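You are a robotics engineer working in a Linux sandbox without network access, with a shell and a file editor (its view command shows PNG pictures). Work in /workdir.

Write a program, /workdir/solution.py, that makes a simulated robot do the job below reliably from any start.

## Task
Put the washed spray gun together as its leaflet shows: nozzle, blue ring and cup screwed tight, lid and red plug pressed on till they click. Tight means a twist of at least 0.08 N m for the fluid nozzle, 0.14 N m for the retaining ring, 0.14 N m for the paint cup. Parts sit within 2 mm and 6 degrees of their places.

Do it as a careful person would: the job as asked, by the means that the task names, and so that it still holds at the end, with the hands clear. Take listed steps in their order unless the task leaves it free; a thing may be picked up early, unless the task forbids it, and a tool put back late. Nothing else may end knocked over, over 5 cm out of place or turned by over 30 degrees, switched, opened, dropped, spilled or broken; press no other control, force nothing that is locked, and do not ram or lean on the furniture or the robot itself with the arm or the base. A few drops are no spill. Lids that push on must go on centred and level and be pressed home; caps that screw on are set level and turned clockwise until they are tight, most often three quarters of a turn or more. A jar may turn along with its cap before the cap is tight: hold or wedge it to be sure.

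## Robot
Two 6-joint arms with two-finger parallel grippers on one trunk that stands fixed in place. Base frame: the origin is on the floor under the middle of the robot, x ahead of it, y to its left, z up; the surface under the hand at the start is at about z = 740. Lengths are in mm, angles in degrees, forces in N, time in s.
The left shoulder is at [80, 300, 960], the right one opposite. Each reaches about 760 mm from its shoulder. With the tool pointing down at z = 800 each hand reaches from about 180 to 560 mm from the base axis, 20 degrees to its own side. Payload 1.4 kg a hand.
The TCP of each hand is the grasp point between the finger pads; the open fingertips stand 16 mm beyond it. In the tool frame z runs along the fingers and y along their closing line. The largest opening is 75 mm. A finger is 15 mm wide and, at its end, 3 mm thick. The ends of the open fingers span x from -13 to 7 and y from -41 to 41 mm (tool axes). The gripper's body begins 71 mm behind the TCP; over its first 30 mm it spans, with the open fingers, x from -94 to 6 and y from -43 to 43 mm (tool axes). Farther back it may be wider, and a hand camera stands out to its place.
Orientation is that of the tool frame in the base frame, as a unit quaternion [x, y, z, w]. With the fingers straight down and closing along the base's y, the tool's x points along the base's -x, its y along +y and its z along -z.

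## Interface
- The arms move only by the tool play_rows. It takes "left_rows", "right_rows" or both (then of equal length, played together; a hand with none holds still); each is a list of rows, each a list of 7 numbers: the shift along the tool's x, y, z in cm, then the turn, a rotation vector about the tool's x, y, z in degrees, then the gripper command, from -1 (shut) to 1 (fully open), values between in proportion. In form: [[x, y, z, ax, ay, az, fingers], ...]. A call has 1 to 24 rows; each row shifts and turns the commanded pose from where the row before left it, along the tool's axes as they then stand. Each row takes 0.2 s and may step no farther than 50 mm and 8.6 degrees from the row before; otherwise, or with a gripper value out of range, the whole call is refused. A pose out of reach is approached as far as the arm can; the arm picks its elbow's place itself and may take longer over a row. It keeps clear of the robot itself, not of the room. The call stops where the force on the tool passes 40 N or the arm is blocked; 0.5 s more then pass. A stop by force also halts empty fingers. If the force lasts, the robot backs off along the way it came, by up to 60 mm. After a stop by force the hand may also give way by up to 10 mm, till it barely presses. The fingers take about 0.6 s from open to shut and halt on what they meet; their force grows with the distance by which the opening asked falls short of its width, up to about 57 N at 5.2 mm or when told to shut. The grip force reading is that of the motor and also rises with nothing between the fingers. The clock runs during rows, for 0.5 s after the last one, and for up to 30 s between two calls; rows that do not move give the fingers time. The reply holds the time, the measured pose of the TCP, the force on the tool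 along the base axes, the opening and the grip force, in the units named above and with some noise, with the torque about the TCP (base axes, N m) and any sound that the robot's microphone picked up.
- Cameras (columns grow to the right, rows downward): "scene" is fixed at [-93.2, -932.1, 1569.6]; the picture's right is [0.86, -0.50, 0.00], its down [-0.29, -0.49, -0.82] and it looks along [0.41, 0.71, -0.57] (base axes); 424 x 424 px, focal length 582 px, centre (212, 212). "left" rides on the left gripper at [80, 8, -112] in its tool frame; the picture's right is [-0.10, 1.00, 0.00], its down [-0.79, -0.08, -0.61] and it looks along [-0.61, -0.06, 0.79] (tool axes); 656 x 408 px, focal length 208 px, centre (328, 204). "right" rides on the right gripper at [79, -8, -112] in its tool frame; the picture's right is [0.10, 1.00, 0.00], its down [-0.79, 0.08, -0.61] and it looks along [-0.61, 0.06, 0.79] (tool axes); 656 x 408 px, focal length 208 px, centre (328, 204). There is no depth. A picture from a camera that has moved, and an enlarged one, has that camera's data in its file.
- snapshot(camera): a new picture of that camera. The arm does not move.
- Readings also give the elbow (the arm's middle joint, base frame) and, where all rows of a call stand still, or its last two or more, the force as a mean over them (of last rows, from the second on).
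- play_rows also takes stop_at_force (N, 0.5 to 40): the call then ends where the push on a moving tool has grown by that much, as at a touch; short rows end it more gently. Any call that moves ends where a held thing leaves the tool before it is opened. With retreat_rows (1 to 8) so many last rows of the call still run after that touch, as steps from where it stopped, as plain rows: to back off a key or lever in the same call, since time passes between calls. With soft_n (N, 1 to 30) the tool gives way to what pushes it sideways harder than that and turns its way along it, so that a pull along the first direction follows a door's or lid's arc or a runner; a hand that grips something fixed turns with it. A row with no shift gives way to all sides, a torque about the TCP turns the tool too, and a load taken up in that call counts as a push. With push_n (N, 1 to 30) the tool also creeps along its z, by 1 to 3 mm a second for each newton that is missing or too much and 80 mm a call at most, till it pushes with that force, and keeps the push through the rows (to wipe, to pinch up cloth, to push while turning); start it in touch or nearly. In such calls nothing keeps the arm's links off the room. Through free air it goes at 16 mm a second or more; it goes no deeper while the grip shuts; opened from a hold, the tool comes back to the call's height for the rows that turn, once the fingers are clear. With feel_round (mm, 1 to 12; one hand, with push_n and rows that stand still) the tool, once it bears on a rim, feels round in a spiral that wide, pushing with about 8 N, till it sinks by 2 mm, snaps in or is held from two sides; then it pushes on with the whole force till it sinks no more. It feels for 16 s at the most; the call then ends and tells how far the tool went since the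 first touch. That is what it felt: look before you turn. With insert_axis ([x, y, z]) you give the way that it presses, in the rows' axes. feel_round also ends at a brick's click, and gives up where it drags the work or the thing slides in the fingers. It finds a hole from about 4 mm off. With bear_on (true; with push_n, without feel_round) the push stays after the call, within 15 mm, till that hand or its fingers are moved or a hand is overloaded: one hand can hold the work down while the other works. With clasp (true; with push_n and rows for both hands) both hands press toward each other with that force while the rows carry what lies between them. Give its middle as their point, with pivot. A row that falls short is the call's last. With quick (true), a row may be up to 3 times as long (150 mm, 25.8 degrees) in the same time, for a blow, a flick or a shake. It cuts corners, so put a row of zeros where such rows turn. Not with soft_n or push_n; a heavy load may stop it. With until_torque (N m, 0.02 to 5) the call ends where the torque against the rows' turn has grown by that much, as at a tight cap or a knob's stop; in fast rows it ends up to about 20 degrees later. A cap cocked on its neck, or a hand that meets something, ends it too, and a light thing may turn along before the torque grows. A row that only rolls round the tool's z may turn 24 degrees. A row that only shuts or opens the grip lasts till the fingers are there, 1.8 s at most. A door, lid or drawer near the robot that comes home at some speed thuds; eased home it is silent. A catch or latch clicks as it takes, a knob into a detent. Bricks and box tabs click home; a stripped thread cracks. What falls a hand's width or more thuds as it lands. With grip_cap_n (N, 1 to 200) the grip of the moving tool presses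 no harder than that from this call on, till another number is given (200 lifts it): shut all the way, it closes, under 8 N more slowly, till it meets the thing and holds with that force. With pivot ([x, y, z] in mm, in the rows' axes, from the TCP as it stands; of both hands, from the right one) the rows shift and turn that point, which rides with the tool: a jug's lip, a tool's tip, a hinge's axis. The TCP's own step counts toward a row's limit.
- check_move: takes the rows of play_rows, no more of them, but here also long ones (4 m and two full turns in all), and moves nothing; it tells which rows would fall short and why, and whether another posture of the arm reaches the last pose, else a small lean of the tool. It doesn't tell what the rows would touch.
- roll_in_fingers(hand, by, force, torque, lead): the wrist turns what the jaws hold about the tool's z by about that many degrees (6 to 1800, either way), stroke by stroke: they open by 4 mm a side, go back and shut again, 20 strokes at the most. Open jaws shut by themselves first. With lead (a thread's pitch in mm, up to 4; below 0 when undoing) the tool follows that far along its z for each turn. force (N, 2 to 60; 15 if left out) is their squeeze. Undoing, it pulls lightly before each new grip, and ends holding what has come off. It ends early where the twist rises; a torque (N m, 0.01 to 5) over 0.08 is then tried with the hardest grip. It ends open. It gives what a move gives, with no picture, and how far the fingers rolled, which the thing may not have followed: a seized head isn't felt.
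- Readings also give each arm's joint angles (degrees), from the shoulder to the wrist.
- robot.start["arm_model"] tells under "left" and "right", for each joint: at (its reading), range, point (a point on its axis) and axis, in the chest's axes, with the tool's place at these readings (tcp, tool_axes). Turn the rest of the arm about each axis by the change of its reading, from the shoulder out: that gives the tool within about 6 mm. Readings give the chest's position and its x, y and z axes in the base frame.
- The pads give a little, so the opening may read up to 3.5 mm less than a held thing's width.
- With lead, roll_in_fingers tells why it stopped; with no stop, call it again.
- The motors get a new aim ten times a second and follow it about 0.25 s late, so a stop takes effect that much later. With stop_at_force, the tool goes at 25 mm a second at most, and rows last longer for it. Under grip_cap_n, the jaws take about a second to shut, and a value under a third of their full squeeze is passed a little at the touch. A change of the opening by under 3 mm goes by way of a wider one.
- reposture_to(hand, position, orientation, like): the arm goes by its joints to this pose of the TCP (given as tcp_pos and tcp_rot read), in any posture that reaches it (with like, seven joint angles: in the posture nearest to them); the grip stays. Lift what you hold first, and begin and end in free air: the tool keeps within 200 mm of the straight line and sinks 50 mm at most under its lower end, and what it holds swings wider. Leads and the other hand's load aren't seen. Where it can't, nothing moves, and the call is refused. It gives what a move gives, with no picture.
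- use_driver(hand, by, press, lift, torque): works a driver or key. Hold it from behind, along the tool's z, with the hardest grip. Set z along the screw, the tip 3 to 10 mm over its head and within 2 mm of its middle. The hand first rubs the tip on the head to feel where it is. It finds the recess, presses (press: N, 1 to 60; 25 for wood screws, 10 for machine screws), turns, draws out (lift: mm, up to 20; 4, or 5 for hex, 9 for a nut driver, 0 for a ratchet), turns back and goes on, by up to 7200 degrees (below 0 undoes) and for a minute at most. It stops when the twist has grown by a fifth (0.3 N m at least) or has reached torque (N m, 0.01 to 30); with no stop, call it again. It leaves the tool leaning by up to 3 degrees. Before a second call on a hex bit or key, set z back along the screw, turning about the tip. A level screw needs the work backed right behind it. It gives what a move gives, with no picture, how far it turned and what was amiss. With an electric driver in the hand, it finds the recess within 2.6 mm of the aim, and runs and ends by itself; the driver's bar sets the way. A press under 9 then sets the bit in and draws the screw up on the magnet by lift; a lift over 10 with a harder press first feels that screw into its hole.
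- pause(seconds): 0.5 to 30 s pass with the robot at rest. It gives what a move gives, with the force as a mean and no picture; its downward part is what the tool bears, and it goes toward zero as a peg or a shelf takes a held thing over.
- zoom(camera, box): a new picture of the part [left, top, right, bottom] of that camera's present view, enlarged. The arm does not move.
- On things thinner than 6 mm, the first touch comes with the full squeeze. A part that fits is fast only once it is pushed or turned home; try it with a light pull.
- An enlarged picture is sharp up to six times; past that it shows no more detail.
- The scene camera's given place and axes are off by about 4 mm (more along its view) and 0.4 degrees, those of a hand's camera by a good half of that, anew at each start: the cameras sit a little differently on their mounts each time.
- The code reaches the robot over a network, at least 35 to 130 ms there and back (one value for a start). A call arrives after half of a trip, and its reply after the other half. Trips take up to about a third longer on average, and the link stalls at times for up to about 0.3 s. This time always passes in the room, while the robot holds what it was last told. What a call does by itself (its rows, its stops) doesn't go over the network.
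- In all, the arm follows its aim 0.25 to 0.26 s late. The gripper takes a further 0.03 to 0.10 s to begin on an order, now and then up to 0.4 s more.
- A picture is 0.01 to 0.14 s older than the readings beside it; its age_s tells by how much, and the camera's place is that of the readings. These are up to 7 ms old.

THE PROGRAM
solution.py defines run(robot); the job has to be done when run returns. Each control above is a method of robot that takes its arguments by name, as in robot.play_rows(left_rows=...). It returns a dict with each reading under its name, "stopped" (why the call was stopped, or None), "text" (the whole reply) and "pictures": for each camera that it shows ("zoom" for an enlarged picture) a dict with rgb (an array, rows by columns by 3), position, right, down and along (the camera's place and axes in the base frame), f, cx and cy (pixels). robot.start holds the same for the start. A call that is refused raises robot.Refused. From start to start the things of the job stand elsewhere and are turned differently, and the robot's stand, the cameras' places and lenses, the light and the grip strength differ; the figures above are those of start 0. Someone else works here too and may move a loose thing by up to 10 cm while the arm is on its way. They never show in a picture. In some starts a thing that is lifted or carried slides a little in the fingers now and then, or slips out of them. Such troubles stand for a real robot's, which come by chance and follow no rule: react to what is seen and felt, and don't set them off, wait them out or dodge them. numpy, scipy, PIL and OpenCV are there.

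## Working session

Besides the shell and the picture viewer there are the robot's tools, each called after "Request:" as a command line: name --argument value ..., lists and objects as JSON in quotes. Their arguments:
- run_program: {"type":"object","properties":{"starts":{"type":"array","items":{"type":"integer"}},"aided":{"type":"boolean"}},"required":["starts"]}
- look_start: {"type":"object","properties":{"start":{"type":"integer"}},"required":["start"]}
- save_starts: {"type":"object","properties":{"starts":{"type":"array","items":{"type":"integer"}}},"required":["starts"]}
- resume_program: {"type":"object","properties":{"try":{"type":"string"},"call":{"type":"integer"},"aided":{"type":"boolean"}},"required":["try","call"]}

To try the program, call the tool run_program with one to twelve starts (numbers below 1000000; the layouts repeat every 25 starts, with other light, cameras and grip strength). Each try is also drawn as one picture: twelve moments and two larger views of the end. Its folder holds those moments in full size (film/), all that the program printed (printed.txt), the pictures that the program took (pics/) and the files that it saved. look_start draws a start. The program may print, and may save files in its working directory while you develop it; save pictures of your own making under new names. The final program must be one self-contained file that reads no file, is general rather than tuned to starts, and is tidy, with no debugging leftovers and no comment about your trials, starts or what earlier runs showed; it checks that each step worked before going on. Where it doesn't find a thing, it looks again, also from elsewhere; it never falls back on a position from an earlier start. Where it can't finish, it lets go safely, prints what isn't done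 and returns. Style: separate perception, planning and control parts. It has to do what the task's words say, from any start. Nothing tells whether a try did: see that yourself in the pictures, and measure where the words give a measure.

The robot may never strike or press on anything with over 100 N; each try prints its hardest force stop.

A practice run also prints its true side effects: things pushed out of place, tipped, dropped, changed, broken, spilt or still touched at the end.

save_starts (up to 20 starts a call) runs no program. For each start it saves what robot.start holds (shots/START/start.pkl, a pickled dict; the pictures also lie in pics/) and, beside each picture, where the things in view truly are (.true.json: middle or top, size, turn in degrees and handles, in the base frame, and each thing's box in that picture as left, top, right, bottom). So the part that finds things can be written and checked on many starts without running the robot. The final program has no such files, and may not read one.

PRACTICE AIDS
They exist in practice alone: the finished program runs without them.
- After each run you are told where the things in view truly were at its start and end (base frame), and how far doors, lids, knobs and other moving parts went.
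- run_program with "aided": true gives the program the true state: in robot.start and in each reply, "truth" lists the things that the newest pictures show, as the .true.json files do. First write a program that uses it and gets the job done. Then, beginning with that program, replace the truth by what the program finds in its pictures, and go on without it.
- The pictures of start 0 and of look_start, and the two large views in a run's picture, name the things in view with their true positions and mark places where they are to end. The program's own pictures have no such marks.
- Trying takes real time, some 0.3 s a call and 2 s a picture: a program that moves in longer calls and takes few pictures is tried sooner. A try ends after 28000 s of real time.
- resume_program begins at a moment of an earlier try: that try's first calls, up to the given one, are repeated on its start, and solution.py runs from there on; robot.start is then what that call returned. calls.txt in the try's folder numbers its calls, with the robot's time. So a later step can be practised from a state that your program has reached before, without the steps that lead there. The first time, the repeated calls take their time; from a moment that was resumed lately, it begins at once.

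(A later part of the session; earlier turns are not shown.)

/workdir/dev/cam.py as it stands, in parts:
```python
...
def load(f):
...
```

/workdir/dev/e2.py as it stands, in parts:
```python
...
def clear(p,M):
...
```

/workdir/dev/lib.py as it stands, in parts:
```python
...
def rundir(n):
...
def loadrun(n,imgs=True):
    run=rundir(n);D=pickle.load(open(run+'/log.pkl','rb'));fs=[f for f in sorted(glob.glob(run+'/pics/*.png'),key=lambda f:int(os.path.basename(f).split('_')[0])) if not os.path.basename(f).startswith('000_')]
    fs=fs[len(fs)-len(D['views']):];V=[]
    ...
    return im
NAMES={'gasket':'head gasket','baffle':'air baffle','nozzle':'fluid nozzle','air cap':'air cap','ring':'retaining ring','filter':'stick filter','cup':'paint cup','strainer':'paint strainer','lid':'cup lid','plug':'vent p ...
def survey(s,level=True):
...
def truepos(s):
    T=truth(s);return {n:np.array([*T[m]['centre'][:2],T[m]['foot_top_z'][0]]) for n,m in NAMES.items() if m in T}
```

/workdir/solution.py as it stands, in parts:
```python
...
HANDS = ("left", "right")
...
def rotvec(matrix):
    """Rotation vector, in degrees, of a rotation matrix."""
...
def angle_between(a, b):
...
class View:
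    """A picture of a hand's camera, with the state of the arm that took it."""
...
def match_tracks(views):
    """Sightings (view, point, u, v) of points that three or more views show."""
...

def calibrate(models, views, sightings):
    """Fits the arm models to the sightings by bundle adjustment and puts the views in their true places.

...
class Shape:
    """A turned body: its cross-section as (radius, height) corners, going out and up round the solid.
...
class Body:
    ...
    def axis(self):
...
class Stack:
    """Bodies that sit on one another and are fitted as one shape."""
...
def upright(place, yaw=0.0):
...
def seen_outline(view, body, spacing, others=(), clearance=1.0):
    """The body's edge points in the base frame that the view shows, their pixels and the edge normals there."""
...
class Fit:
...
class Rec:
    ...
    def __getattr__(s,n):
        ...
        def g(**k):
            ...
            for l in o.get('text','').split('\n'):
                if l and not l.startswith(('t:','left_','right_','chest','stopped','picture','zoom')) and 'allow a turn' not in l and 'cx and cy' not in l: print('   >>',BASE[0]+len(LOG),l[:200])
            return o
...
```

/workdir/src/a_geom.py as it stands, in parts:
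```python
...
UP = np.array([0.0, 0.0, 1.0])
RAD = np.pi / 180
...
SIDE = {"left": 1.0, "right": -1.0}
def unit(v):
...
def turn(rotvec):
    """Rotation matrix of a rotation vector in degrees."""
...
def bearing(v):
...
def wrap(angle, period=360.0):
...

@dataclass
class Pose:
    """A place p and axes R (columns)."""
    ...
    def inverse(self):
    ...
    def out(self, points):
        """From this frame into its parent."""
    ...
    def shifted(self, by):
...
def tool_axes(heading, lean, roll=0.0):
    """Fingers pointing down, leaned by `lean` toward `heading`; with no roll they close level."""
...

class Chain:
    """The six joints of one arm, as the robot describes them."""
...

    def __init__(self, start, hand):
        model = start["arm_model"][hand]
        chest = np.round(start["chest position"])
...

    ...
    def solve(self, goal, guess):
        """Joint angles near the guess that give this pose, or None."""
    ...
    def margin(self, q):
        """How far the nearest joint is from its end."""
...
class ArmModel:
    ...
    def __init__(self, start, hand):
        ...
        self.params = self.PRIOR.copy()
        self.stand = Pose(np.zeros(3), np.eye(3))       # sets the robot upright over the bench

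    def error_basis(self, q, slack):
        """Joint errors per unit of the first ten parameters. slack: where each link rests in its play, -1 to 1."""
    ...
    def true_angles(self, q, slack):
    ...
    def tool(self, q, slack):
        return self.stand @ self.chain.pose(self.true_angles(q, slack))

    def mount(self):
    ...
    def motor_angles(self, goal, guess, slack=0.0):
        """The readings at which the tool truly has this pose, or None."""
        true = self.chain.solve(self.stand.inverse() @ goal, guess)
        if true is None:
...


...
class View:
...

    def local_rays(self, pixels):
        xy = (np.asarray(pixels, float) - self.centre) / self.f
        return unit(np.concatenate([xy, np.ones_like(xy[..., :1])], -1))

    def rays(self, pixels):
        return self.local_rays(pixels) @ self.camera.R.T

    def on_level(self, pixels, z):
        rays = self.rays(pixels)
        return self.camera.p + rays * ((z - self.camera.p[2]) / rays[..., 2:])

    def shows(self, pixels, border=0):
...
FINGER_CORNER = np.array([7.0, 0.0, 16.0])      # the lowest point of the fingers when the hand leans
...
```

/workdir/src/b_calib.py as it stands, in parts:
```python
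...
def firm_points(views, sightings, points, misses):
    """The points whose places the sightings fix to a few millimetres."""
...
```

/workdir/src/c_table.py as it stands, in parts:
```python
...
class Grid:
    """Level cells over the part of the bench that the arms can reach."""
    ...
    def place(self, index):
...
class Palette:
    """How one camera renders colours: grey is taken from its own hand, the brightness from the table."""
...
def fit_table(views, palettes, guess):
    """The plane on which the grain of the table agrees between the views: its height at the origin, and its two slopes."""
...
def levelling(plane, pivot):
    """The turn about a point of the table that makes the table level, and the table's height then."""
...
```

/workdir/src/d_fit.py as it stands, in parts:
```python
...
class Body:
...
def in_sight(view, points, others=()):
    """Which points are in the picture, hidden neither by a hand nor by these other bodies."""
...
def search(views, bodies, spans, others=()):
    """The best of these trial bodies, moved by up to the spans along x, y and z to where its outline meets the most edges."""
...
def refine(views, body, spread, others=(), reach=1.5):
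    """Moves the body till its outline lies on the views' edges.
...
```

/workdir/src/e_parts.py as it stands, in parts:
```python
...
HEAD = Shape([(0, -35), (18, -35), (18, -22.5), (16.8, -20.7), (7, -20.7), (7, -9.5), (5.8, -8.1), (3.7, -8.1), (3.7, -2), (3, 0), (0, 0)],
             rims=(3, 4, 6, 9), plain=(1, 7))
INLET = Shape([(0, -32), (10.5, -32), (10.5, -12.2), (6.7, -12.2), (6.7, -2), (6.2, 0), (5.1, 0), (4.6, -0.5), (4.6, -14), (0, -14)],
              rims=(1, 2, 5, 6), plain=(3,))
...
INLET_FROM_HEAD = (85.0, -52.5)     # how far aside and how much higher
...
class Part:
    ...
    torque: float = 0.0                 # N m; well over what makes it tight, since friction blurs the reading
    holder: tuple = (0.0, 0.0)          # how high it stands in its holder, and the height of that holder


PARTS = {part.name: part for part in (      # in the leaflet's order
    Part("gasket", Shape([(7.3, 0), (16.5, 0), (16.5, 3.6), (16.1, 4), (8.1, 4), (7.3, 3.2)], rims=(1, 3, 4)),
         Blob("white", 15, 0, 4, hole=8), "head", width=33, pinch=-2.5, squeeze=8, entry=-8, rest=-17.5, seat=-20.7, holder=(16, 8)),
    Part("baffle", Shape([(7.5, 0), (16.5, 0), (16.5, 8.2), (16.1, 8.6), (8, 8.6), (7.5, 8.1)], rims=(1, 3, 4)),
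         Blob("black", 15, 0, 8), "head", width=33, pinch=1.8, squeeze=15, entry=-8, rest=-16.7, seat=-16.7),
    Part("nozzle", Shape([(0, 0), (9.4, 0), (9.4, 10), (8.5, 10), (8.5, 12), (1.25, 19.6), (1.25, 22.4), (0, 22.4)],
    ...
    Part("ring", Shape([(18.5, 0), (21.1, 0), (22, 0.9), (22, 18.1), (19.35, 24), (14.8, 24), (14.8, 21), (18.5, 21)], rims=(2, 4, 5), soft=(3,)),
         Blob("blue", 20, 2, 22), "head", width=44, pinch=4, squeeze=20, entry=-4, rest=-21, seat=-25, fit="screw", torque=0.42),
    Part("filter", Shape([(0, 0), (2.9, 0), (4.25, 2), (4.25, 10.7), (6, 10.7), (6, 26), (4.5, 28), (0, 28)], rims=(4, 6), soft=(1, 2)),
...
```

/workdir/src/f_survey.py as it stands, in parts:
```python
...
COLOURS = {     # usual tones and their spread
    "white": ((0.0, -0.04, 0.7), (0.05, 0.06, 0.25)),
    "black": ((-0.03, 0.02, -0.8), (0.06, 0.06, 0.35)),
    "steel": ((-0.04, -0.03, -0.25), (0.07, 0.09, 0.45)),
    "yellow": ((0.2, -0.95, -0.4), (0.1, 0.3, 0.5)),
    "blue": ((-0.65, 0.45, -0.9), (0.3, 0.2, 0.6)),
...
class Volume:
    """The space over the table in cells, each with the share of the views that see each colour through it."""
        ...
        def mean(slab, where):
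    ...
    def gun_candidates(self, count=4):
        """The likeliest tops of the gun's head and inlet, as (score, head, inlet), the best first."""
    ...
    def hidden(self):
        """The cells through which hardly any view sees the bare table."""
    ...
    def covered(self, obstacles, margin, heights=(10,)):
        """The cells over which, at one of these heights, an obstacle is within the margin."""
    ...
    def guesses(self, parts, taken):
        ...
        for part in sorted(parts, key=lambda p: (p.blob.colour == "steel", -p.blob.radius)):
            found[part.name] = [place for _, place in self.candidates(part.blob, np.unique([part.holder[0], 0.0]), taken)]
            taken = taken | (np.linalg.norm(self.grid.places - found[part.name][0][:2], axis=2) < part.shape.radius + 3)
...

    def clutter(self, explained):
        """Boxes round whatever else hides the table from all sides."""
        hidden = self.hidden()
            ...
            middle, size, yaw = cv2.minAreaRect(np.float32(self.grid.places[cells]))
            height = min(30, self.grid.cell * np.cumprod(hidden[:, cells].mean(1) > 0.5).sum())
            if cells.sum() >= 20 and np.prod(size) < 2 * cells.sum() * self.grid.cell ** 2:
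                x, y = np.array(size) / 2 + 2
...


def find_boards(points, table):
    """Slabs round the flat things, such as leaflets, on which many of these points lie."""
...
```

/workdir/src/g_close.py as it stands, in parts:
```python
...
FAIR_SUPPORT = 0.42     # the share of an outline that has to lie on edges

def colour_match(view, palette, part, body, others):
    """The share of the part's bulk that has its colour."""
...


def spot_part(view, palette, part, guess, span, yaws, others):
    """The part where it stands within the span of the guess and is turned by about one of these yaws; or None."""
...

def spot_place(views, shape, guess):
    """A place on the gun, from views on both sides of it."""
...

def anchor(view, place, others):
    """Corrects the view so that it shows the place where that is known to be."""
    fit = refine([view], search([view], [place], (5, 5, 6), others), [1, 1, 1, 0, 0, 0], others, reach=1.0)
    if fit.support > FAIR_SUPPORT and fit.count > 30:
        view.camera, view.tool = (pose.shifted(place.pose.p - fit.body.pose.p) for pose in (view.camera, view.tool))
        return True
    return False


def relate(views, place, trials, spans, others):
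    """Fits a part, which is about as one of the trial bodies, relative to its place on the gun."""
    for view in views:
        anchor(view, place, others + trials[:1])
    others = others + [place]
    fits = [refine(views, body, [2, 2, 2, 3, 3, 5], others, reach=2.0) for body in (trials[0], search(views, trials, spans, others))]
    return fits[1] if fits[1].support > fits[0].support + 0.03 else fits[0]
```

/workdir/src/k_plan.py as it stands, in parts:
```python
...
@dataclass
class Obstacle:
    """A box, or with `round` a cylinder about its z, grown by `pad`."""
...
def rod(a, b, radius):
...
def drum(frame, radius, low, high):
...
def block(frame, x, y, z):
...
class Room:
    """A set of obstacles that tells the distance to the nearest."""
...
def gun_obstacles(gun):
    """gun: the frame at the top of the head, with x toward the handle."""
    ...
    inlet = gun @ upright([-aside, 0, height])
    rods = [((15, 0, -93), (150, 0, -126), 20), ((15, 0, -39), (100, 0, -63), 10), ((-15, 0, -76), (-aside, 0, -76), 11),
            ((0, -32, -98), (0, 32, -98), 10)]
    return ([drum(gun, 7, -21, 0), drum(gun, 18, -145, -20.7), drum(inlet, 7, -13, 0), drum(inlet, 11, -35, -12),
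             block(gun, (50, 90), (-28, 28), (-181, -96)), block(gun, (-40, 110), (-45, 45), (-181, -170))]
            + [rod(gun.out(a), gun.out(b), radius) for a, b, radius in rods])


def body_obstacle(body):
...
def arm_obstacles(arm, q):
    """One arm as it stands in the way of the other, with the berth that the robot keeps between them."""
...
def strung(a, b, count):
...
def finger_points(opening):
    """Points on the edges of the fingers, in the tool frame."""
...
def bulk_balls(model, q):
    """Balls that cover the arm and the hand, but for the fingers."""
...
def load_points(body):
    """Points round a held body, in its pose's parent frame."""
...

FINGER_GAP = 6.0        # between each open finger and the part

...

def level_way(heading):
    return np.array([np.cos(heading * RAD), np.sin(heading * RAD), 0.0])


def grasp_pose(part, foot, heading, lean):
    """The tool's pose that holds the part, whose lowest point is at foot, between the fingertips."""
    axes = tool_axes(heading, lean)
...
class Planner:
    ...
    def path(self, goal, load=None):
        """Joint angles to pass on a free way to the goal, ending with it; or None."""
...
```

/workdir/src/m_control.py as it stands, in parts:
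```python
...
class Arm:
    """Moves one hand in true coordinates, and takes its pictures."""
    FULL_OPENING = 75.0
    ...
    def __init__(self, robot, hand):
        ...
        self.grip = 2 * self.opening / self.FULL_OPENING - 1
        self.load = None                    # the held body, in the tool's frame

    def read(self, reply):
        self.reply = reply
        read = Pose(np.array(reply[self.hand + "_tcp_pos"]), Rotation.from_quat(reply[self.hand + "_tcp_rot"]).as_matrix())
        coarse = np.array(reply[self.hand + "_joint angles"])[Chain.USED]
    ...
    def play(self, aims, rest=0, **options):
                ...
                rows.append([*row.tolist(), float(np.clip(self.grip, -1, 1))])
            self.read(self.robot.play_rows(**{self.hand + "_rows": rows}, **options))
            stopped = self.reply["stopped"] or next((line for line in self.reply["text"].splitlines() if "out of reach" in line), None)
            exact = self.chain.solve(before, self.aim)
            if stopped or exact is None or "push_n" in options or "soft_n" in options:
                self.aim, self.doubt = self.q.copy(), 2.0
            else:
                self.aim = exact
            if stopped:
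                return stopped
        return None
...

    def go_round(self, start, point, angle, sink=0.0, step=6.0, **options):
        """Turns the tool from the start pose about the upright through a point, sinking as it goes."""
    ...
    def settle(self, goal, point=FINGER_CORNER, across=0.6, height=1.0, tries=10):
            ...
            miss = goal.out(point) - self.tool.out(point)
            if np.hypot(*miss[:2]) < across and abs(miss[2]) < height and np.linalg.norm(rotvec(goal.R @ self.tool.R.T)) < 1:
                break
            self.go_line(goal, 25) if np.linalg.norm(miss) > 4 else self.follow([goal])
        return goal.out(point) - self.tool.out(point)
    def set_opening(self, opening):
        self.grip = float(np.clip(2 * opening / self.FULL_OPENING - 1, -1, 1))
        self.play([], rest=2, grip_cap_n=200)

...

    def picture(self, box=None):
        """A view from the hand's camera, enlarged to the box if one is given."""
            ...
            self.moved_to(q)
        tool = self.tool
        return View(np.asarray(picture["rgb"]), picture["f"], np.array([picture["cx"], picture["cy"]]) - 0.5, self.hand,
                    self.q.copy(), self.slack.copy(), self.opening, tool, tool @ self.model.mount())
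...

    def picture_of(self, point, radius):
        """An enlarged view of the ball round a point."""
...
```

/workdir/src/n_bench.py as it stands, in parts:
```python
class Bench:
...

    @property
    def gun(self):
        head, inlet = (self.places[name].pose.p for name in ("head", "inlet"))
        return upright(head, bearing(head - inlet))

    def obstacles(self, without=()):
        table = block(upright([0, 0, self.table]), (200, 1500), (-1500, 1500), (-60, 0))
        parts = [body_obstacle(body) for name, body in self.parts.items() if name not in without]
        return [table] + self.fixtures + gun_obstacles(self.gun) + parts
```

```bash
cd /workdir && python3 - <<'E'
import sys;sys.path.insert(0,'dev')
from lib import *
D=pickle.load(open(rundir(23)+'/log.pkl','rb'))
for n,k,r in D['log']:
    if 'heard' in r['text']: print({a:b for a,b in r.items() if a not in('truth',)})
import collections
C=collections.Counter()
for run in range(10,24):
    try: D=pickle.load(open(rundir(run)+'/log.pkl','rb'))
    except Exception: continue
    for n,k,r in D['log']:
        for l in r['text'].split('\n'):
            if l.split(':')[0] not in r or l.startswith(('stopped','heard')):
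                import re;C[re.sub(r'[-\d.]+','#',l)[:260]]+=1
for l,c in C.most_common(30): print(c,l)
st=pickle.load(open('shots/1/start.pkl','rb'));print(st['arm_model']['left'])
E
cut -c1-170 runs/021*/printed.txt | head -60; cut -c1-170 runs/022*/printed.txt | tail -32
```

```text
{'stopped': None, 'text': "t: 963.8\nleft_tcp_pos: [399.1, -53.0, 1064.9]\nleft_tcp_rot: [0.398, 0.784, -0.221, 0.422]\nleft_force: [-1.6, 0.6, -0.6]\nleft_wrist_torque: [0.03, 0.06, 0.0]\nleft_opening: 3.5\nleft_gripper_force: 0.0\nleft_joint angles: [43.4, 9.2, 0.0, 91.6, 22.8, 80.6, -5.4]\nleft_elbow: [105.0, 257.1, 1221.0]\nright_tcp_pos: [470.9, -143.3, 979.1]\nright_tcp_rot: [-0.146, 0.948, 0.076, 0.272]\nright_force: [0.2, 0.3, 0.6]\nright_wrist_torque: [-0.02, 0.08, -0.02]\nright_opening: 12.8\nright_gripper_force: 10.2\nright_joint angles: [19.6, 16.5, 0.0, 89.2, 41.6, 87.4, 2.9]\nright_elbow: [149.1, -268.1, 1213.1]\nright joints allow a turn about the tool's z of: [120.0, -120.0]\nchest position: [-0.0, 0.0, 960.0]\nchest axes: [[1.0, 0.0, 0.0], [0.0, 1.0, 0.0], [0.0, 0.0, 1.0]]\nheard: snap", 't': 963.8, 'left_tcp_pos': [399.1, -53.0, 1064.9], 'left_tcp_rot': [0.398, 0.784, -0.221, 0.422], 'left_force': [-1.6, 0.6, -0.6], 'left_wrist_torque': [0.03, 0.06, 0.0], 'left_opening': 3.5, 'left_gripper_force': 0.0, 'left_joint angles': [43.4, 9.2, 0.0, 91.6, 22.8, 80.6, -5.4], 'left_elbow': [105.0, 257.1, 1221.0], 'right_tcp_pos': [470.9, -143.3, 979.1], 'right_tcp_rot': [-0.146, 0.948, 0.076, 0.272], 'right_force': [0.2, 0.3, 0.6], 'right_wrist_torque': [-0.02, 0.08, -0.02], 'right_opening': 12.8, 'right_gripper_force': 10.2, 'right_joint angles': [19.6, 16.5, 0.0, 89.2, 41.6, 87.4, 2.9], 'right_elbow': [149.1, -268.1, 1213.1], "right joints allow a turn about the tool's z of": [120.0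, -120.0], 'chest position': [-0.0, 0.0, 960.0], 'chest axes': [[1.0, 0.0, 0.0], [0.0, 1.0, 0.0], [0.0, 0.0, 1.0]], 'heard': 'snap'}
11 stopped in row # (left hand): the torque grew by the amount asked; the commanded pose is now the measured one
4 stopped in row # (left hand): the force on the tool passed its limit at # N (the readings are from after the stop); the commanded pose is now the measured one
3 stopped in row # (left hand): the force on the tool changed by as much as was asked; the commanded pose now lies on the row's line, as far along as the tool got
2 heard: snap
1 stopped in row # (right hand): the torque grew by the amount asked; the commanded pose is now the measured one
{'at': [-0.09, 27.04, 0.0, 92.64, 59.88, 89.73, -0.29], 'range': [[-148.0, 173.0], [-88.0, 118.0], [0.0, 0.0], [2.0, 175.0], [-88.0, 88.0], [2.0, 178.0], [-118.0, 118.0]], 'point': [[60.0, 300.0, -40.9], [80.0, 300.0, 0.0], [80.0, 300.0, 0.0], [200.0, 300.2, 235.1], [442.6, 300.6, 165.9], [482.6, 300.7, 92.2], [443.4, 300.4, 56.7]], 'axis': [[0.0, 0.0, -1.0], [-0.0016, 1.0, 0.0], [0.0, 0.0, 0.0], [-0.0016, 1.0, 0.0], [-0.0016, 1.0, 0.0], [1.0, 0.0016, 0.0076], [-0.0076, 0.0048, 1.0]], 'slides': [False, False, False, False, False, False, False], 'tcp': [400.4, 300.0, -74.7], 'tool_axes': [[-1.0, 0.0035, -0.0076], [0.0035, 1.0, -0.0048], [0.0076, -0.0048, -1.0]]}
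0 turn [ 0.33  1.03 -9.94] -35.1 [-3.6 -1.8  1.5] 0.05 49.6 ([475.0, -145.0, 902.0], -126.0, 0, [860.0, 945.0]) None
1 turn [  0.23   1.44 -12.93] -34.6 [-2.  -1.9 -0.4] 0.1 48.6 ([475.0, -145.0, 902.0], 125.0, 0, [859.0, 944.0]) None
2 turn [ -0.24   1.01 -11.42] -34.7 [3.8 1.7 0.6] 0.06 48.6 ([475.0, -145.0, 901.0], 13.0, 0, [859.0, 944.0]) None
3 turn [  0.75   1.02 -10.07] -35.3 [ 0.1 -1.   1.5] 0.04 49.3 ([475.0, -145.0, 901.0], -97.0, 0, [858.0, 943.0]) None
4 turn [  0.96   1.23 -11.92] -34.8 [-2.5 -4.1  0.7] 0.07 49.0 ([475.0, -145.0, 901.0], 154.0, 0, [858.0, 943.0]) None
5 turn [  1.31   0.88 -12.05] -34.9 [-6.7 -3.7 -0.3] 0.07 48.6 ([475.0, -145.0, 900.0], 43.0, 0, [858.0, 943.0]) None
6 turn [ -0.31   1.86 -13.92] -35.0 [-3.5 -4.3 -0.1] 0.1 49.6 ([475.0, -145.0, 900.0], -67.0, 0, [857.0, 942.0]) None
7 turn [  0.73   1.58 -14.1 ] -34.6 [-3.9 -2.7 -0.4] 0.08 49.0 ([475.0, -145.0, 899.0], -176.0, 0, [857.0, 942.0]) None
8 turn [ -0.94   2.1  -14.77] -35.0 [-4.5 -3.7  0.1] 0.07 48.3 ([475.0, -145.0, 899.0], 72.0, 0, [856.0, 942.0]) None
9 turn [  0.66   1.49 -14.75] -34.7 [-3.3 -3.5  0.1] 0.05 49.3 ([475.0, -145.0, 899.0], -38.0, 0, [856.0, 941.0]) None
10 turn [  3.46   1.33 -14.08] 33.5 [-2.6 -1.6  1.4] -0.08 48.0 ([475.0, -145.0, 899.0], -71.0, 0, [856.0, 941.0])  the torque grew by the amount asked; the commanded pos
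released [-0.02  0.39  0.52] -1.0366611266527757e-16 0.7031933069229126 ([475.0, -145.0, 898.0], -71.0, 0, [856.0, 941.0])
== mark cup_done call 466
([475.0, -145.0, 898.0], -71.0, 0, [856.0, 941.0])
strainer Grasp(take=np.float64(16.641036553869966), lean=30, put=np.float64(20.518183243496324), span=(np.float64(-49.481816756503676), np.float64(90.51818324349632))) se
None [-0.13 -0.66 -0.22]
 low [ 331.38 -218.72  740.46] 0.91 486
 settle [ 0.52 -0.14  0.  ]
 opening 47.7 12.0 [0.2 0.3 0.6]
 lift None None 47.7
  place right [ 0.08 -0.25 -0.25] 0.73 397
  place left [-1.71  0.03  0.17] 0.72 498
  part [ 0.23 -0.65 79.23] moved [ 0.24  0.28 -0.58] tilt [-0.31  0.2 ] 0.75 722
  place right [-0.07 -0.34  0.47] 0.65 394
  place left [-1.6   0.02  0.14] 0.71 478
  part [-0.98 -0.02 74.91] moved [-0.96 -0.27 -0.46] tilt [ 0.18 -0.18] 0.74 769
== mark strainer call 489
   down 71.9 [-0.83  0.18 70.75] [4.1 1.8 1.2] 47.7 None
   down 68.9 [-0.53  0.24 68.34] [3.6 1.1 1.4] 47.7 None
   down 65.9 [-0.32  0.1  66.75] [1.8 0.8 1.3] 47.7 None
   down 62.9 [-0.   -0.48 63.33] [1.1 0.3 2.2] 47.7 None
   down 59.9 [-0.02 -0.37 60.14] [2.4 0.3 5.2] 47.7 None
   down 58.8 [-0.02 -0.17 59.84] [1.8 0.3 6.4] 47.7 None
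released [-1.43 -0.91  0.91] -3.874264872363514e-17 0.8616402745246887 ([474.0, -146.0, 939.0], -82.0, 0, [929.0, 950.0])
== mark strainer_done call 498
lid Grasp(take=np.float64(-6.654425046006596), lean=30, put=np.float64(20.518183243496324), span=(np.float64(-49.481816756503676), np.float64(90.51818324349632))) seen [ 
None [-0.37  0.59 -0.11]
 low [ 360.89 -335.13  740.03] 0.88 489
 settle [ 0.43 -0.62 -0.09]
 opening 56.3 16.2 [ 0.8 -0.4 -0.3]
 lift None None 56.3
  place right [ 0.09 -0.52 -0.37] 0.78 421
  place left [-2.01  0.14  1.48] 0.71 560
  part [-0.3  -0.34 87.34] moved [ 0.89  0.75 -0.03] tilt [-0.24  1.06] 0.74 735
  place right [ 0.13 -0.2  -0.67] 0.74 404
  place left [-2.11  0.16  1.41] 0.74 496
  part [-0.82 -0.42 85.23] moved [-0.43 -0.49  0.42] tilt [-0.  -0.2] 0.76 734
== mark lid call 520
   down 82.2 [-0.65  0.3  82.64] [ 3.4 -0.4  3.6] 56.3 None
   down 79.2 [ 0.01  0.09 81.55] [1.8 1.2 7.1] 56.3 None
   down 76.2 [ 0.73  0.13 81.04] [1.2 0.4 8.4] 56.3 None
   down 73.2 [ 1.66 -0.19 80.55] [-0.9  0.   9.6] 56.3 None
   down 70.2 [ 0.48 -0.48 72.87] [2.1 0.3 6.1] 56.3 None
   down 67.2 [ 1.16 -0.01 69.45] [-0.6  0.8  1. ] 56.3 None
   down 65.8 [ 1.59  0.51 68.03] [2.2 1.9 3.1] 56.3 None
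  place right [-0.17 -0.37 -0.4 ] 0.77 241
  place left [-1.89 -0.11  1.13] 0.75 265
  part [ 0.39 -0.   68.47] moved [-1.19 -0.52  0.44] tilt [0.84 0.73] 0.82 730
([476.0, -145.0, 947.0], -68.0, 1, [936.0, 959.0])
== mark lid_on call 529
Grasp(take=np.float64(-6.654425046006596), lean=30, put=np.float64(20.518183243496324), span=(np.float64(-49.481816756503676), np.float64(90.51818324349632))) [2.2 1.9 3.
1 [ 1.58 -0.13 67.7 ] [2.6 2.  6.8] 56.0 ([476.0, -145.0, 947.0], -68.0, 1, [935.0, 959.0]) None
2 [ 1.53 -0.2  67.1 ] [1.3 0.1 9.2] 56.0 ([476.0, -145.0, 947.0], -68.0, 1, [935.0, 958.0]) None
3 [ 1.63 -0.24 66.74] [ 0.4  0.4 10.6] 56.0 ([476.0, -145.0, 947.0], -68.0, 1, [935.0, 958.0]) None
4 [ 1.95 -0.11 65.74] [-1.8 -0.5 13. ] 56.0 ([476.0, -145.0, 946.0], -68.0, 1, [935.0, 958.0]) None
   >> 535 heard: snap
5 [ 1.27 -0.36 64.84] [-6.9 -2.  14.3] 56.0 ([475.0, -145.0, 946.0], -68.0, 1, [935.0, 957.0]) None
6 [ 1.24 -0.64 64.46] [-4.9 -0.1 17.7] 56.0 ([475.0, -145.0, 946.0], -68.0, 0, [935.0, 957.0]) None
7 [ 1.31 -0.72 64.06] [-5.6 -1.2 20.6] 56.0 ([475.0, -145.0, 946.0], -68.0, 0, [935.0, 957.0]) None
8 [ 1.41 -0.67 63.66] [-7.4 -1.6 21.8] 56.0 ([475.0, -145.0, 946.0], -68.0, 0, [935.0, 957.0]) None
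9 [ 1.2  -0.58 62.14] [-7.8 -2.2 23.5] 56.0 ([475.0, -145.0, 946.0], -68.0, 0, [935.0, 957.0]) None
ght_mean force: [-7.81, -1.64, 23.39]
right_wrist_torque: [-0.43, 0.06, -0.13]
right_opening: 56.0
right_gripper_force: 45.2
right_joint angles: [18.9, 16.4, 0.0, 95.2, 35.2, 86.0, 3.0]
right_elbow: [149.0, -268.9, 1213.0]
right joints allow a turn about the tool's z of: [120.0, -120.0]
chest position: [-0.5, 0.1, 960.0]
chest axes: [[1.0, 0.0, 0.0006], [0.0, 1.0, -0.0001], [-0.0006, 0.0001, 1.0]]
['stopped', 'text', 't', 'left_tcp_pos', 'left_tcp_rot', 'left_force', 'left_mean force', 'left_wrist_torque', 'left_opening', 'left_gripper_force', 'left_joint angles', 
  place right [-0.5  -1.57 -0.81] 0.47 511
  place left [-1.7  -0.09  2.48] 0.5 338
  part [ 0.39  0.05 63.09] moved [-0.81  0.63  0.96] tilt [0.67 0.06] 0.64 721
([475.0, -145.0, 946.0], -68.0, 0, [935.0, 957.0])
== mark lid_pressed call 541
```

```bash
cd /workdir && python3 - <<'E'
import re
def sub(f,a,b):
    s=open(f).read();assert s.count(a)==1,(f,a,s.count(a));open(f,'w').write(s.replace(a,b))
sub('src/a_geom.py','''        self.stand = Pose(np.zeros(3), np.eye(3))       # sets the robot upright over the bench
''','''        self.stand = Pose(np.zeros(3), np.eye(3))       # sets the robot upright over the bench
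        self.trim = np.zeros(3)                         # a local correction, from the last look at the gun
''')
sub('src/a_geom.py','return self.stand @ self.chain.pose(self.true_angles(q, slack))','return (self.stand @ self.chain.pose(self.true_angles(q, slack))).shifted(self.trim)')
sub('src/a_geom.py','self.chain.solve(self.stand.inverse() @ goal, guess)','self.chain.solve(self.stand.inverse() @ goal.shifted(-self.trim), guess)')
sub('src/a_geom.py','''@dataclass
class Pose:''','''def level_way(heading):
    return np.array([np.cos(heading * RAD), np.sin(heading * RAD), 0.0])


@dataclass
class Pose:''')
sub('src/a_geom.py','''class Chain:''','''def tool_heading(tool):
    return bearing(np.cross(tool.R[:, 1], UP))


class Chain:''')
sub('src/a_geom.py','''    def local_rays(self, pixels):
        xy = (np.asarray(pixels, float) - self.centre) / self.f
        return unit(np.concatenate([xy, np.ones_like(xy[..., :1])], -1))

    def rays(self, pixels):
        return self.local_rays(pixels) @ self.camera.R.T

    def on_level(self, pixels, z):
        rays = self.rays(pixels)
        return self.camera.p + rays * ((z - self.camera.p[2]) / rays[..., 2:])
''','''    def rays(self, pixels):
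        xy = (np.asarray(pixels, float) - self.centre) / self.f
        return unit(np.concatenate([xy, np.ones_like(xy[..., :1])], -1)) @ self.camera.R.T
''')
s=open('src/g_close.py').read()
s=s[:s.index('def anchor')]+'''def anchor(view, place, others):
    """Shifts the view, across its line of sight, so that it shows the place where that is known to be. Returns the shift."""
    ray = unit(place.middle - view.camera.p)
    across = np.eye(3) - np.outer(ray, ray)
    found = search([view], [place], (5, 5, 6), others)
    fit = refine([view], Body(place.shape, place.pose.shifted(across @ (found.pose.p - place.pose.p))), [1, 1, 1, 0, 0, 0], others, reach=1.0)
    shift = across @ (place.pose.p - fit.body.pose.p) * (fit.support > FAIR_SUPPORT and fit.count > 40)
    view.camera, view.tool = view.camera.shifted(shift), view.tool.shifted(shift)
    return shift


def relate(views, trials, spans, others):
    """Fits a part that is about as one of the trial bodies, most likely as the first."""
    fits = [refine(views, body, [2, 2, 2, 3, 3, 5], others, reach=2.0) for body in (trials[0], search(views, trials, spans, others))]
    return fits[1] if fits[1].support > fits[0].support + 0.03 else fits[0]
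'''
open('src/g_close.py','w').write(s)

sub('src/k_plan.py','''    rods = [((15, 0, -93), (150, 0, -126), 20), ((15, 0, -39), (100, 0, -63), 10), ((-15, 0, -76), (-aside, 0, -76), 11),
            ((0, -32, -98), (0, 32, -98), 10)]
    return ([drum(gun, 7, -21, 0), drum(gun, 18, -145, -20.7), drum(inlet, 7, -13, 0), drum(inlet, 11, -35, -12),
             block(gun, (50, 90), (-28, 28), (-181, -96)), block(gun, (-40, 110), (-45, 45), (-181, -170))]
            + [rod(gun.out(a), gun.out(b), radius) for a, b, radius in rods])
''','''    handle = gun @ Pose(np.array([71.5, 0, -112.5]), turn([0, 14.4, 0]))
    rods = [((128, 0, -125), (148, 0, -130), 8), ((15, 0, -52), (92, 0, -65), 10), ((-15, 0, -76), (-aside, 0, -76), 11),
            ((0, -28, -103), (0, 28, -103), 11)]
    return ([drum(gun, 7, -21, 0), drum(gun, 18, -145, -20.7), drum(inlet, 7, -13, 0), drum(inlet, 11, -35, -12),
             block(handle, (-59, 59), (-12, 12), (-16, 16)),
             block(gun, (50, 90), (-28, 28), (-181, -96)), block(gun, (-32, 112), (-42, 42), (-181, -174))]
            + [rod(gun.out(a), gun.out(b), radius) for a, b, radius in rods])
''')
s=open('src/k_plan.py').read()
s=s[:s.index('FINGER_GAP = 6.0')]+'''FINGER_GAP = 6.0        # between each open finger and the part, where there is room
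LEANS = range(10, 56, 5)


@dataclass
class Grasp:
    take: float         # the heading of the hand where it takes the part
    lean: float
    opening: float
    lift: np.ndarray    # the way from there into free air
    put: float = 0.0    # its heading at the gun
    span: tuple = ()    # the headings that it can have there


def grasp_pose(part, foot, heading, lean):
    """The tool's pose that holds the part, whose lowest point is at foot, between the fingertips."""
    axes = tool_axes(heading, lean)
    ahead = np.clip(7 * np.cos(lean * RAD) - 0.15 * lean, 0, 5)
    return Pose(foot + part.pinch * UP - ahead * level_way(heading) - axes @ FINGER_CORNER, axes)


class Planner:
    """Judges the poses of one arm among obstacles."""
    BERTH = 16.0        # kept on the way

    def __init__(self, arm, obstacles):
        self.arm, self.model, self.room = arm, arm.model, Room(obstacles)
        self.shoulder = arm.chain.points[0]

    def angles(self, pose):
        """Joint angles for a pose, or None."""
        facing = bearing(pose.p - self.shoulder)
        q = self.model.motor_angles(pose, np.array([-facing, 25, 90, 30, 90, 0.0]))
        return q if q is not None and self.arm.chain.margin(q) > 3 and q[2] > 15 else None

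    def clearances(self, q, opening, load=None, graze=0.0):
        """How far the fingers, with what they hold, and the rest of the arm stay from everything.

        The fingers count as `graze` higher than they are, where they are meant to come near what is below.
        """
        tool = self.model.tool(q, 0.0)
        tips = finger_points(opening) if load is None else np.vstack([finger_points(opening), load_points(load)])
        centres, radii = bulk_balls(self.model, q)
        gaps = self.room.distance(np.vstack([tool.out(tips) + graze * UP, centres]))
        return gaps[:len(tips)].min(), (gaps[len(tips):] - radii).min()

    def clearance(self, q):
        return min(self.clearances(q, self.arm.opening, self.arm.load))

    def cost(self, pose, opening, tip_room=6.0):
        """Low for a pose well within reach and well clear; infinite for one that cannot be had."""
        q = self.angles(pose)
        if q is None:
            return np.inf
        tips, bulk = self.clearances(q, opening, graze=4.0)
        if tips < tip_room / 3 or bulk < 4:
            return np.inf
        tight = [1 - self.arm.chain.margin(q) / 20, 1 - (q[2] - 15) / 35, 1 - tips / tip_room, 1 - bulk / 25]
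        return float((np.maximum(tight, 0) ** 2).sum())

    def facing(self, point):
        return bearing(point - self.shoulder)

    def is_free(self, start, goal):
        """Whether the straight way between two postures keeps its berth, or near its ends what they have."""
        tools = [self.arm.chain.pose(q) for q in (start, goal)]
        length = np.linalg.norm(tools[1].p - tools[0].p) + 3 * np.abs(goal - start).max()
        first, last = (min(gap, 0.7 * gap) for gap in map(self.clearance, (start, goal)))
        return all(self.clearance(start + t * (goal - start)) >= min(self.BERTH, first + 0.06 * t * length, last + 0.06 * (1 - t) * length)
                   for t in np.linspace(0, 1, int(length / 20) + 3)[1:-1])

    def path(self, goal):
        """Joint angles to pass on a free way to the goal, ending with it; or None."""
        start = self.arm.q
        if self.clearance(goal) < 1:
            return None
        if self.is_free(start, goal):
            return [goal]
        exits, entries = ([end] + [q for q in self.retreats(end) if self.is_free(end, q)] for end in (start, goal))
        ways = [[a, *between, b] for a in exits for b in entries for between in ([], [self.rest_angles()])]
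        for way in sorted(ways, key=lambda w: np.abs(np.diff([start, *w, goal], axis=0)).max(1).sum()):
            if all(self.is_free(a, b) for a, b in zip(way, way[1:])):
                return [q for q in way if q is not start and q is not goal] + [goal]
        return None

    def retreats(self, q):
        """Postures in free air above and behind this one."""
        tool = self.model.tool(q, 0.0)
        back = -level_way(self.facing(tool.p))
        shifts = [UP * up + back * far for up, far in ((50, 0), (110, 20), (180, 60), (20, 80), (100, 130), (260, 100))]
        return [q for q in (self.angles(tool.shifted(shift)) for shift in shifts) if q is not None and self.clearance(q) > self.BERTH]

    def rest_angles(self):
        side = SIDE[self.arm.hand]
        return self.angles(Pose(np.array([300, side * 340, 1000.0]), tool_axes(side * 5, 30)))

    def blockage(self, eye, body):
        """Zero where the eye has a free sight of the body; it grows as obstacles come between."""
        way = unit(eye - body.middle)
        line = strung(body.middle + way * (body.shape.reach + 20), eye - way * 50, 20)
        return max(0.0, 1 - self.room.distance(line).min() / min(body.shape.radius + 6, 20))

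    def viewpoint(self, point, headings, elevations, distances, dislike):
        """Joint angles from which the camera sees the point below its fingers, or None. dislike: a cost for each place of the camera."""
        best, best_cost = None, np.inf
        for heading, elevation, distance in itertools.product(headings, elevations, distances):
            eye = point - distance * (level_way(heading) * np.cos(elevation * RAD) - UP * np.sin(elevation * RAD))
            for below in (22, 32, 12):
                cost = dislike(eye) + distance / 500 + abs(below - 22) / 100
                if cost < best_cost:
                    axes = tool_axes(heading, 52.4 - elevation + below)
                    pose = Pose(eye - axes @ self.model.mount().p, axes)
                    cost += self.cost(pose, self.arm.opening, tip_room=40)
                    if cost < best_cost:
                        best, best_cost = pose, cost
        return None if best is None else self.angles(best)

    def turning_span(self, part, foot, lean):
        """The widest run of headings in which the hand can hold the part at this place, and the cost of each."""
        headings = self.facing(foot) + np.arange(-70, 71, 10)
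        costs = np.array([self.cost(grasp_pose(part, foot, heading, lean), part.width + 2 * FINGER_GAP) for heading in headings])
        runs = [list(run) for good, run in itertools.groupby(range(len(costs)), lambda n: costs[n] < 0.45) if good]
        run = max(runs, key=len, default=[])
        return headings[run], costs[run]

    def best_turning(self, part, foot):
        """The lean at which the hand can turn the part farthest at this place, and the lowest and highest heading; or None."""
        spans = [(lean, self.turning_span(part, foot, lean)[0]) for lean in LEANS]
        lean, span = max(spans, key=lambda pair: min(len(pair[1]), 14) - abs(pair[0] - 28) / 15)
        return (lean, span[0], span[-1]) if len(span) > 3 else None

    def takes(self, part, body, lean, gap):
        """The ways to take the part at this lean and lift it clear, as (cost, grasp)."""
        foot, opening, facing = body.pose.p, part.width + 2 * gap, self.facing(body.pose.p)
        by_flats = part.shape.period == 60
        for aside in wrap(body.yaw - facing, 60) + np.array([-60, 0, 60]) if by_flats else np.arange(-90, 91, 10):
            pose = grasp_pose(part, foot, facing + aside, lean)
            cost = self.cost(pose, opening) + ((lean - 30) / 50) ** 2 + (aside / 200) ** 2
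            for slant in (0.0, 0.6) if np.isfinite(cost) else ():
                lift = (part.shape.top - part.pinch + 25) * (UP - slant * level_way(facing + aside))
                worst = max(self.cost(pose.shifted(lift * share), opening) for share in (0.5, 1))
                if np.isfinite(worst):
                    yield cost + worst / 2 + slant / 4, Grasp(facing + aside, lean, opening, lift)
                    break

    def grasp(self, part, body, seat, yaw, gap):
        """The best way to take the part and bring it to a seat, or None. yaw: how it should stand there, or None."""
        best, best_cost = None, np.inf
        for lean in LEANS:
            takes = list(self.takes(part, body, lean, gap))
            span, costs = self.turning_span(part, seat, lean) if takes else ((), ())
            if len(span) < (5 if part.fit == "screw" else 1):
                continue
            middle = (span[0] + span[-1]) / 2
            for cost, grasp in takes:
                wanted = middle if yaw is None else middle + wrap(grasp.take + yaw - body.yaw - middle, 180)
                put = float(np.clip(wanted, span[0], span[-1]))
                cost += np.interp(put, span, costs) + ((put - middle) / 70) ** 2 + (put != wanted) + max(0, 1 - np.ptp(span) / 70)
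                if cost < best_cost:
                    best, best_cost = replace(grasp, put=put, span=(span[0], span[-1])), cost
        return best
'''
open('src/k_plan.py','w').write(s)
E
```

```text
(no output)
```

```bash
cd /workdir && python3 - <<'E'
def sub(f,a,b):
    s=open(f).read();assert s.count(a)==1,(f,a,s.count(a));open(f,'w').write(s.replace(a,b))
f='src/m_control.py'
sub(f,'''        self.load = None                    # the held body, in the tool's frame
''','''        self.load = None                    # the held body, in the tool's frame
        self.load_width = 0.0
        self.heard = []
''')
sub(f,'''        self.reply = reply
        read =''','''        read =''')
sub(f,'''    @property
    def held(self):
        return Body(self.load.shape, self.tool @ self.load.pose)
''','''    @property
    def held(self):
        return Body(self.load.shape, self.tool @ self.load.pose)

    @held.setter
    def held(self, body):
        self.load = Body(body.shape, self.tool.inverse() @ body.pose)
''')
sub(f,'''            self.read(self.robot.play_rows(**{self.hand + "_rows": rows}, **options))
            stopped = self.reply["stopped"] or next((line for line in self.reply["text"].splitlines() if "out of reach" in line), None)
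            exact = self.chain.solve(before, self.aim)
            if stopped or exact is None or "push_n" in options or "soft_n" in options:
                self.aim, self.doubt = self.q.copy(), 2.0
            else:
                self.aim = exact
            if stopped:
''','''            reply = self.robot.play_rows(**{self.hand + "_rows": rows}, **options)
            self.read(reply)
            self.heard += [reply["heard"]] if reply.get("heard") else []
            stopped = reply["stopped"] or next((line for line in reply["text"].splitlines() if "out of reach" in line), None)
            exact = self.chain.solve(before, self.aim)
            if stopped or exact is None:
                self.aim, self.doubt = self.q.copy(), 2.0
            else:
                self.aim = exact
            if self.load and self.opening < self.load_width / 2:
                self.load = None
                raise Trouble("the part slipped out of the fingers")
            if stopped:
''')
sub(f,'''    def go_round(self''','''    def feel_way(self, goal, force=15.0):
        """A slow straight move that gives up where it meets something. Friction alone can stop it once."""
        if all(self.go_line(goal, 25, stop_at_force=force) for _ in range(3)):
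            raise Trouble("something is in the hand's way")

    def go_round(self''')
sub(f,'''            if np.hypot(*miss[:2]) < across and abs(miss[2]) < height and np.linalg.norm(rotvec(goal.R @ self.tool.R.T)) < 1:
                break
''','''            there = np.hypot(*miss[:2]) < across and abs(miss[2]) < height and np.linalg.norm(rotvec(goal.R @ self.tool.R.T)) < 1
            if there or self.force[2] > 10 and miss[2] < 0:
                break
''')
sub(f,'''        self.grip = float(np.clip(2 * opening / self.FULL_OPENING - 1, -1, 1))
''','''        self.grip, self.load = float(np.clip(2 * opening / self.FULL_OPENING - 1, -1, 1)), None
''')
sub(f,'''    def picture(self''','''    def grip_part(self, part, force):
        self.squeeze(force)
        if not -4.5 < self.opening - part.width < 3.5:
            raise Trouble(f"the fingers did not get the {part.name}")

    def take(self, part, body):
        """Shuts the fingers on a part, which they draw to their middle."""
        self.grip_part(part, part.squeeze)
        local = self.tool.inverse() @ body.pose
        self.load, self.load_width = Body(body.shape, local.shifted(-local.p * [0, 1, 0])), self.opening

    def picture(self''')
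s=open(f).read()
a=s.index('        tool = self.tool\n        return View(np.asarray(picture["rgb"])');b=s.index('    def picture_of')
s=s[:a]+'''        return self.view(picture)

    def view(self, picture):
        tool = self.tool
        return View(np.asarray(picture["rgb"]), picture["f"], np.array([picture["cx"], picture["cy"]]) - 0.5, self.hand,
                    self.q.copy(), self.slack.copy(), self.opening, tool, tool @ self.model.mount())

    def wide_view(self):
        """What the camera would take in as it stands, without a new picture."""
        return self.view(self.robot.start["pictures"][self.hand])

'''+s[b:]
s+='''

class Mover:
    """Takes the two arms from place to place without touching anything."""

    def __init__(self, robot, bench):
        self.arms = [Arm(robot, hand) for hand in HANDS]
        self.bench = bench

    def other(self, arm):
        return self.arms[1 - self.arms.index(arm)]

    def nearest_first(self, point):
        return sorted(self.arms, key=lambda arm: np.linalg.norm(point - arm.chain.points[0]))

    def planner(self, arm, without=None):
        other = self.other(arm)
        load = [body_obstacle(other.held)] if other.load else []
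        return Planner(arm, self.bench.obstacles(without) + arm_obstacles(other, other.q) + load)

    def travel(self, arm, goal):
        """Takes the arm on a free way to a pose or to joint angles."""
        planner = self.planner(arm)
        q = planner.angles(goal) if isinstance(goal, Pose) else goal
        path = None if q is None else planner.path(q)
        if path is None:
            raise Trouble("there is no free way")
        if arm.go_joints(path):
            raise Trouble("a move was stopped")

    def rest(self, arm):
        arm.model.trim = np.zeros(3)
        q = self.planner(arm).rest_angles()
        if np.abs(q - arm.q).max() > 3:
            self.travel(arm, q)
'''
open(f,'w').write(s)

f='src/e_parts.py'
sub(f,'squeeze=20, entry=-4, rest=-21','squeeze=20, entry=6, rest=-21')
sub(f,'''    holder: tuple = (0.0, 0.0)          # how high it stands in its holder, and the height of that holder
''','''    holder: tuple = ()                  # how high it stands in its holder, and the height of that holder

    @property
    def feet(self):
        """The heights above the table at which it may stand."""
        return [*self.holder[:1], 0.0]

    @property
    def by_flats(self):
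        return self.shape.period == 60

    @property
    def lined_up(self):
        """Whether it has to stand in line with the gun."""
        return self.shape.period == 180
''')
sub('src/k_plan.py','''        by_flats = part.shape.period == 60
''','')
sub('src/k_plan.py','if by_flats else','if part.by_flats else')
f='src/f_survey.py'
sub(f,'np.unique([part.holder[0], 0.0])','part.feet')
sub(f,'''    def clutter(self, explained):
        """Boxes round whatever else hides the table from all sides."""''','''    def clutter(self, explained, holders):
        """Boxes round whatever else hides the table from all sides. Those round these holders get their heights."""''')
sub(f,'''            height = min(30, self.grid.cell * np.cumprod(hidden[:, cells].mean(1) > 0.5).sum())
''','''            known = [h.shape.top for h in holders if np.linalg.norm(self.grid.places[cells] - h.pose.p[:2], axis=1).min() < 25]
            height = max(known, default=min(30, self.grid.cell * np.cumprod(hidden[:, cells].mean(1) > 0.5).sum()))
''')
f='src/g_close.py'
s=open(f).read()
a=s.index('def spot_part');b=s.index('def spot_place')
s=s[:a]+'''def disc(place, radius, height):
    return Body(Shape([(0, 0), (radius, 0), (radius, height), (0, height)], rims=()), upright(place))


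def variants(body, yaws=(), tilts=(), about=None):
    """The body, and the same turned by these yaws (if they would show) or tilted about an axis."""
    turns = [UP * yaw for yaw in yaws if body.shape.period] + [about * tilt for tilt in tilts]
    return [body] + [body.turned(by) for by in turns if by.any()]


def spot_part(view, palette, part, guess, span, table, others):
    """The fit of the part where it stands within the span of the guess; or None."""
    if part.holder and guess.pose.p[2] > table + part.holder[0] / 2:
        others = others + [disc([*guess.pose.p[:2], table], 40, part.holder[1])]
    body = search([view], variants(guess, np.arange(0, part.shape.period, 7.5)), (span, span, 0), others)
    fit = refine([view], body, [2, 2, 1, 0, 0, 5], others)
    good = fit.support > FAIR_SUPPORT and fit.count > 60 and colour_match(view, palette, part, fit.body, others) > 0.25
    return fit if good else None


'''+s[b:]
open(f,'w').write(s)
E
rm src/n_bench.py
cat > src/h_bench.py <<'E'


# =====================================================================================
# Perception: what is known of the bench
# =====================================================================================

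class Bench:
    def __init__(self, table):
        self.table = table      # its height
        self.palettes = {}      # of each hand's camera
        self.places = {}        # the gun's head and inlet
        self.loose = {}         # parts on the table
        self.fitted = {}        # parts on the gun
        self.holders = {}       # of the parts that came in one
        self.boards, self.clutter = [], []

    @property
    def gun(self):
        """The frame at the top of the head, with x toward the handle."""
        head, inlet = (self.places[name].pose.p for name in ("head", "inlet"))
        return upright(head, bearing(head - inlet))

    def over_place(self, part, height):
        return self.places[part.place].pose.p + height * UP

    def stack(self, place, without=None):
        """A place on the gun with the parts that are on it."""
        base = self.places[place]
        on_it = [body for name, body in self.fitted.items() if PARTS[name].place == place and name != without]
        return Body(Stack([Body(b.shape, base.pose.inverse() @ b.pose) for b in [base] + on_it]), base.pose)

    def bearings(self, part, body):
        """How far a body is aside of the part's place, how high over it, and how much it is tilted."""
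        offset = body.pose.p - self.over_place(part, 0)
        return np.hypot(*offset[:2]), offset[2], angle_between(body.axis, UP)

    def out_of_line(self, body):
        """The turn that would bring a body in line with the gun."""
        return wrap(bearing(self.gun.R[:, 0]) - body.yaw, 180)

    def bodies(self, without=None):
        return [body for name, body in {**self.loose, **self.fitted}.items() if name != without]

    def obstacles(self, without=None):
        table = block(upright([0, 0, self.table]), (200, 1500), (-1500, 1500), (-60, 0))
        gun = gun_obstacles(self.gun) if self.places else []
        return [table] + gun + self.boards + self.clutter + [body_obstacle(b) for b in self.bodies(without) + list(self.holders.values())]
E
cat > src/n_scout.py <<'E'


# =====================================================================================
# Control: looking round
# =====================================================================================

SWEEP = (       # poses of the left hand, mirrored for the right: x, y, z, heading, lean, roll
    (330, 300, 960, -10, 45, 0), (370, 150, 1030, -25, 55, 50), (290, 130, 940, -5, 50, -50), (330, 140, 960, -5, 0, 0),
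    (400, 60, 990, -10, 20, 0), (340, 80, 1040, -45, 45, 0), (490, 170, 970, -5, 15, 0), (540, 260, 1010, 0, 55, 25),
    (480, 340, 1000, -30, 40, -40), (450, 400, 1020, -35, 60, -20), (380, 270, 950, -50, 20, 20), (280, 250, 1060, 15, 40, -30))


class Scout:
    """Moves the cameras about to find things, and keeps the bench up to date."""

    def __init__(self, mover, bench):
        self.mover, self.bench = mover, bench

    def sweep(self, shift=np.zeros(3)):
        """Pictures of the bench from all round."""
        views = []
        for arm in self.mover.arms:
            side = SIDE[arm.hand]
            arm.set_opening(arm.FULL_OPENING)
            for x, y, z, heading, lean, roll in SWEEP:
                planner = self.mover.planner(arm)
                q = planner.angles(Pose((np.array([x, y, z]) + shift) * [1, side, 1], tool_axes(side * heading, lean, side * roll)))
                path = planner.path(q) if q is not None and planner.clearance(q) > 10 else None
                if path and not arm.go_joints(path, rest=1):
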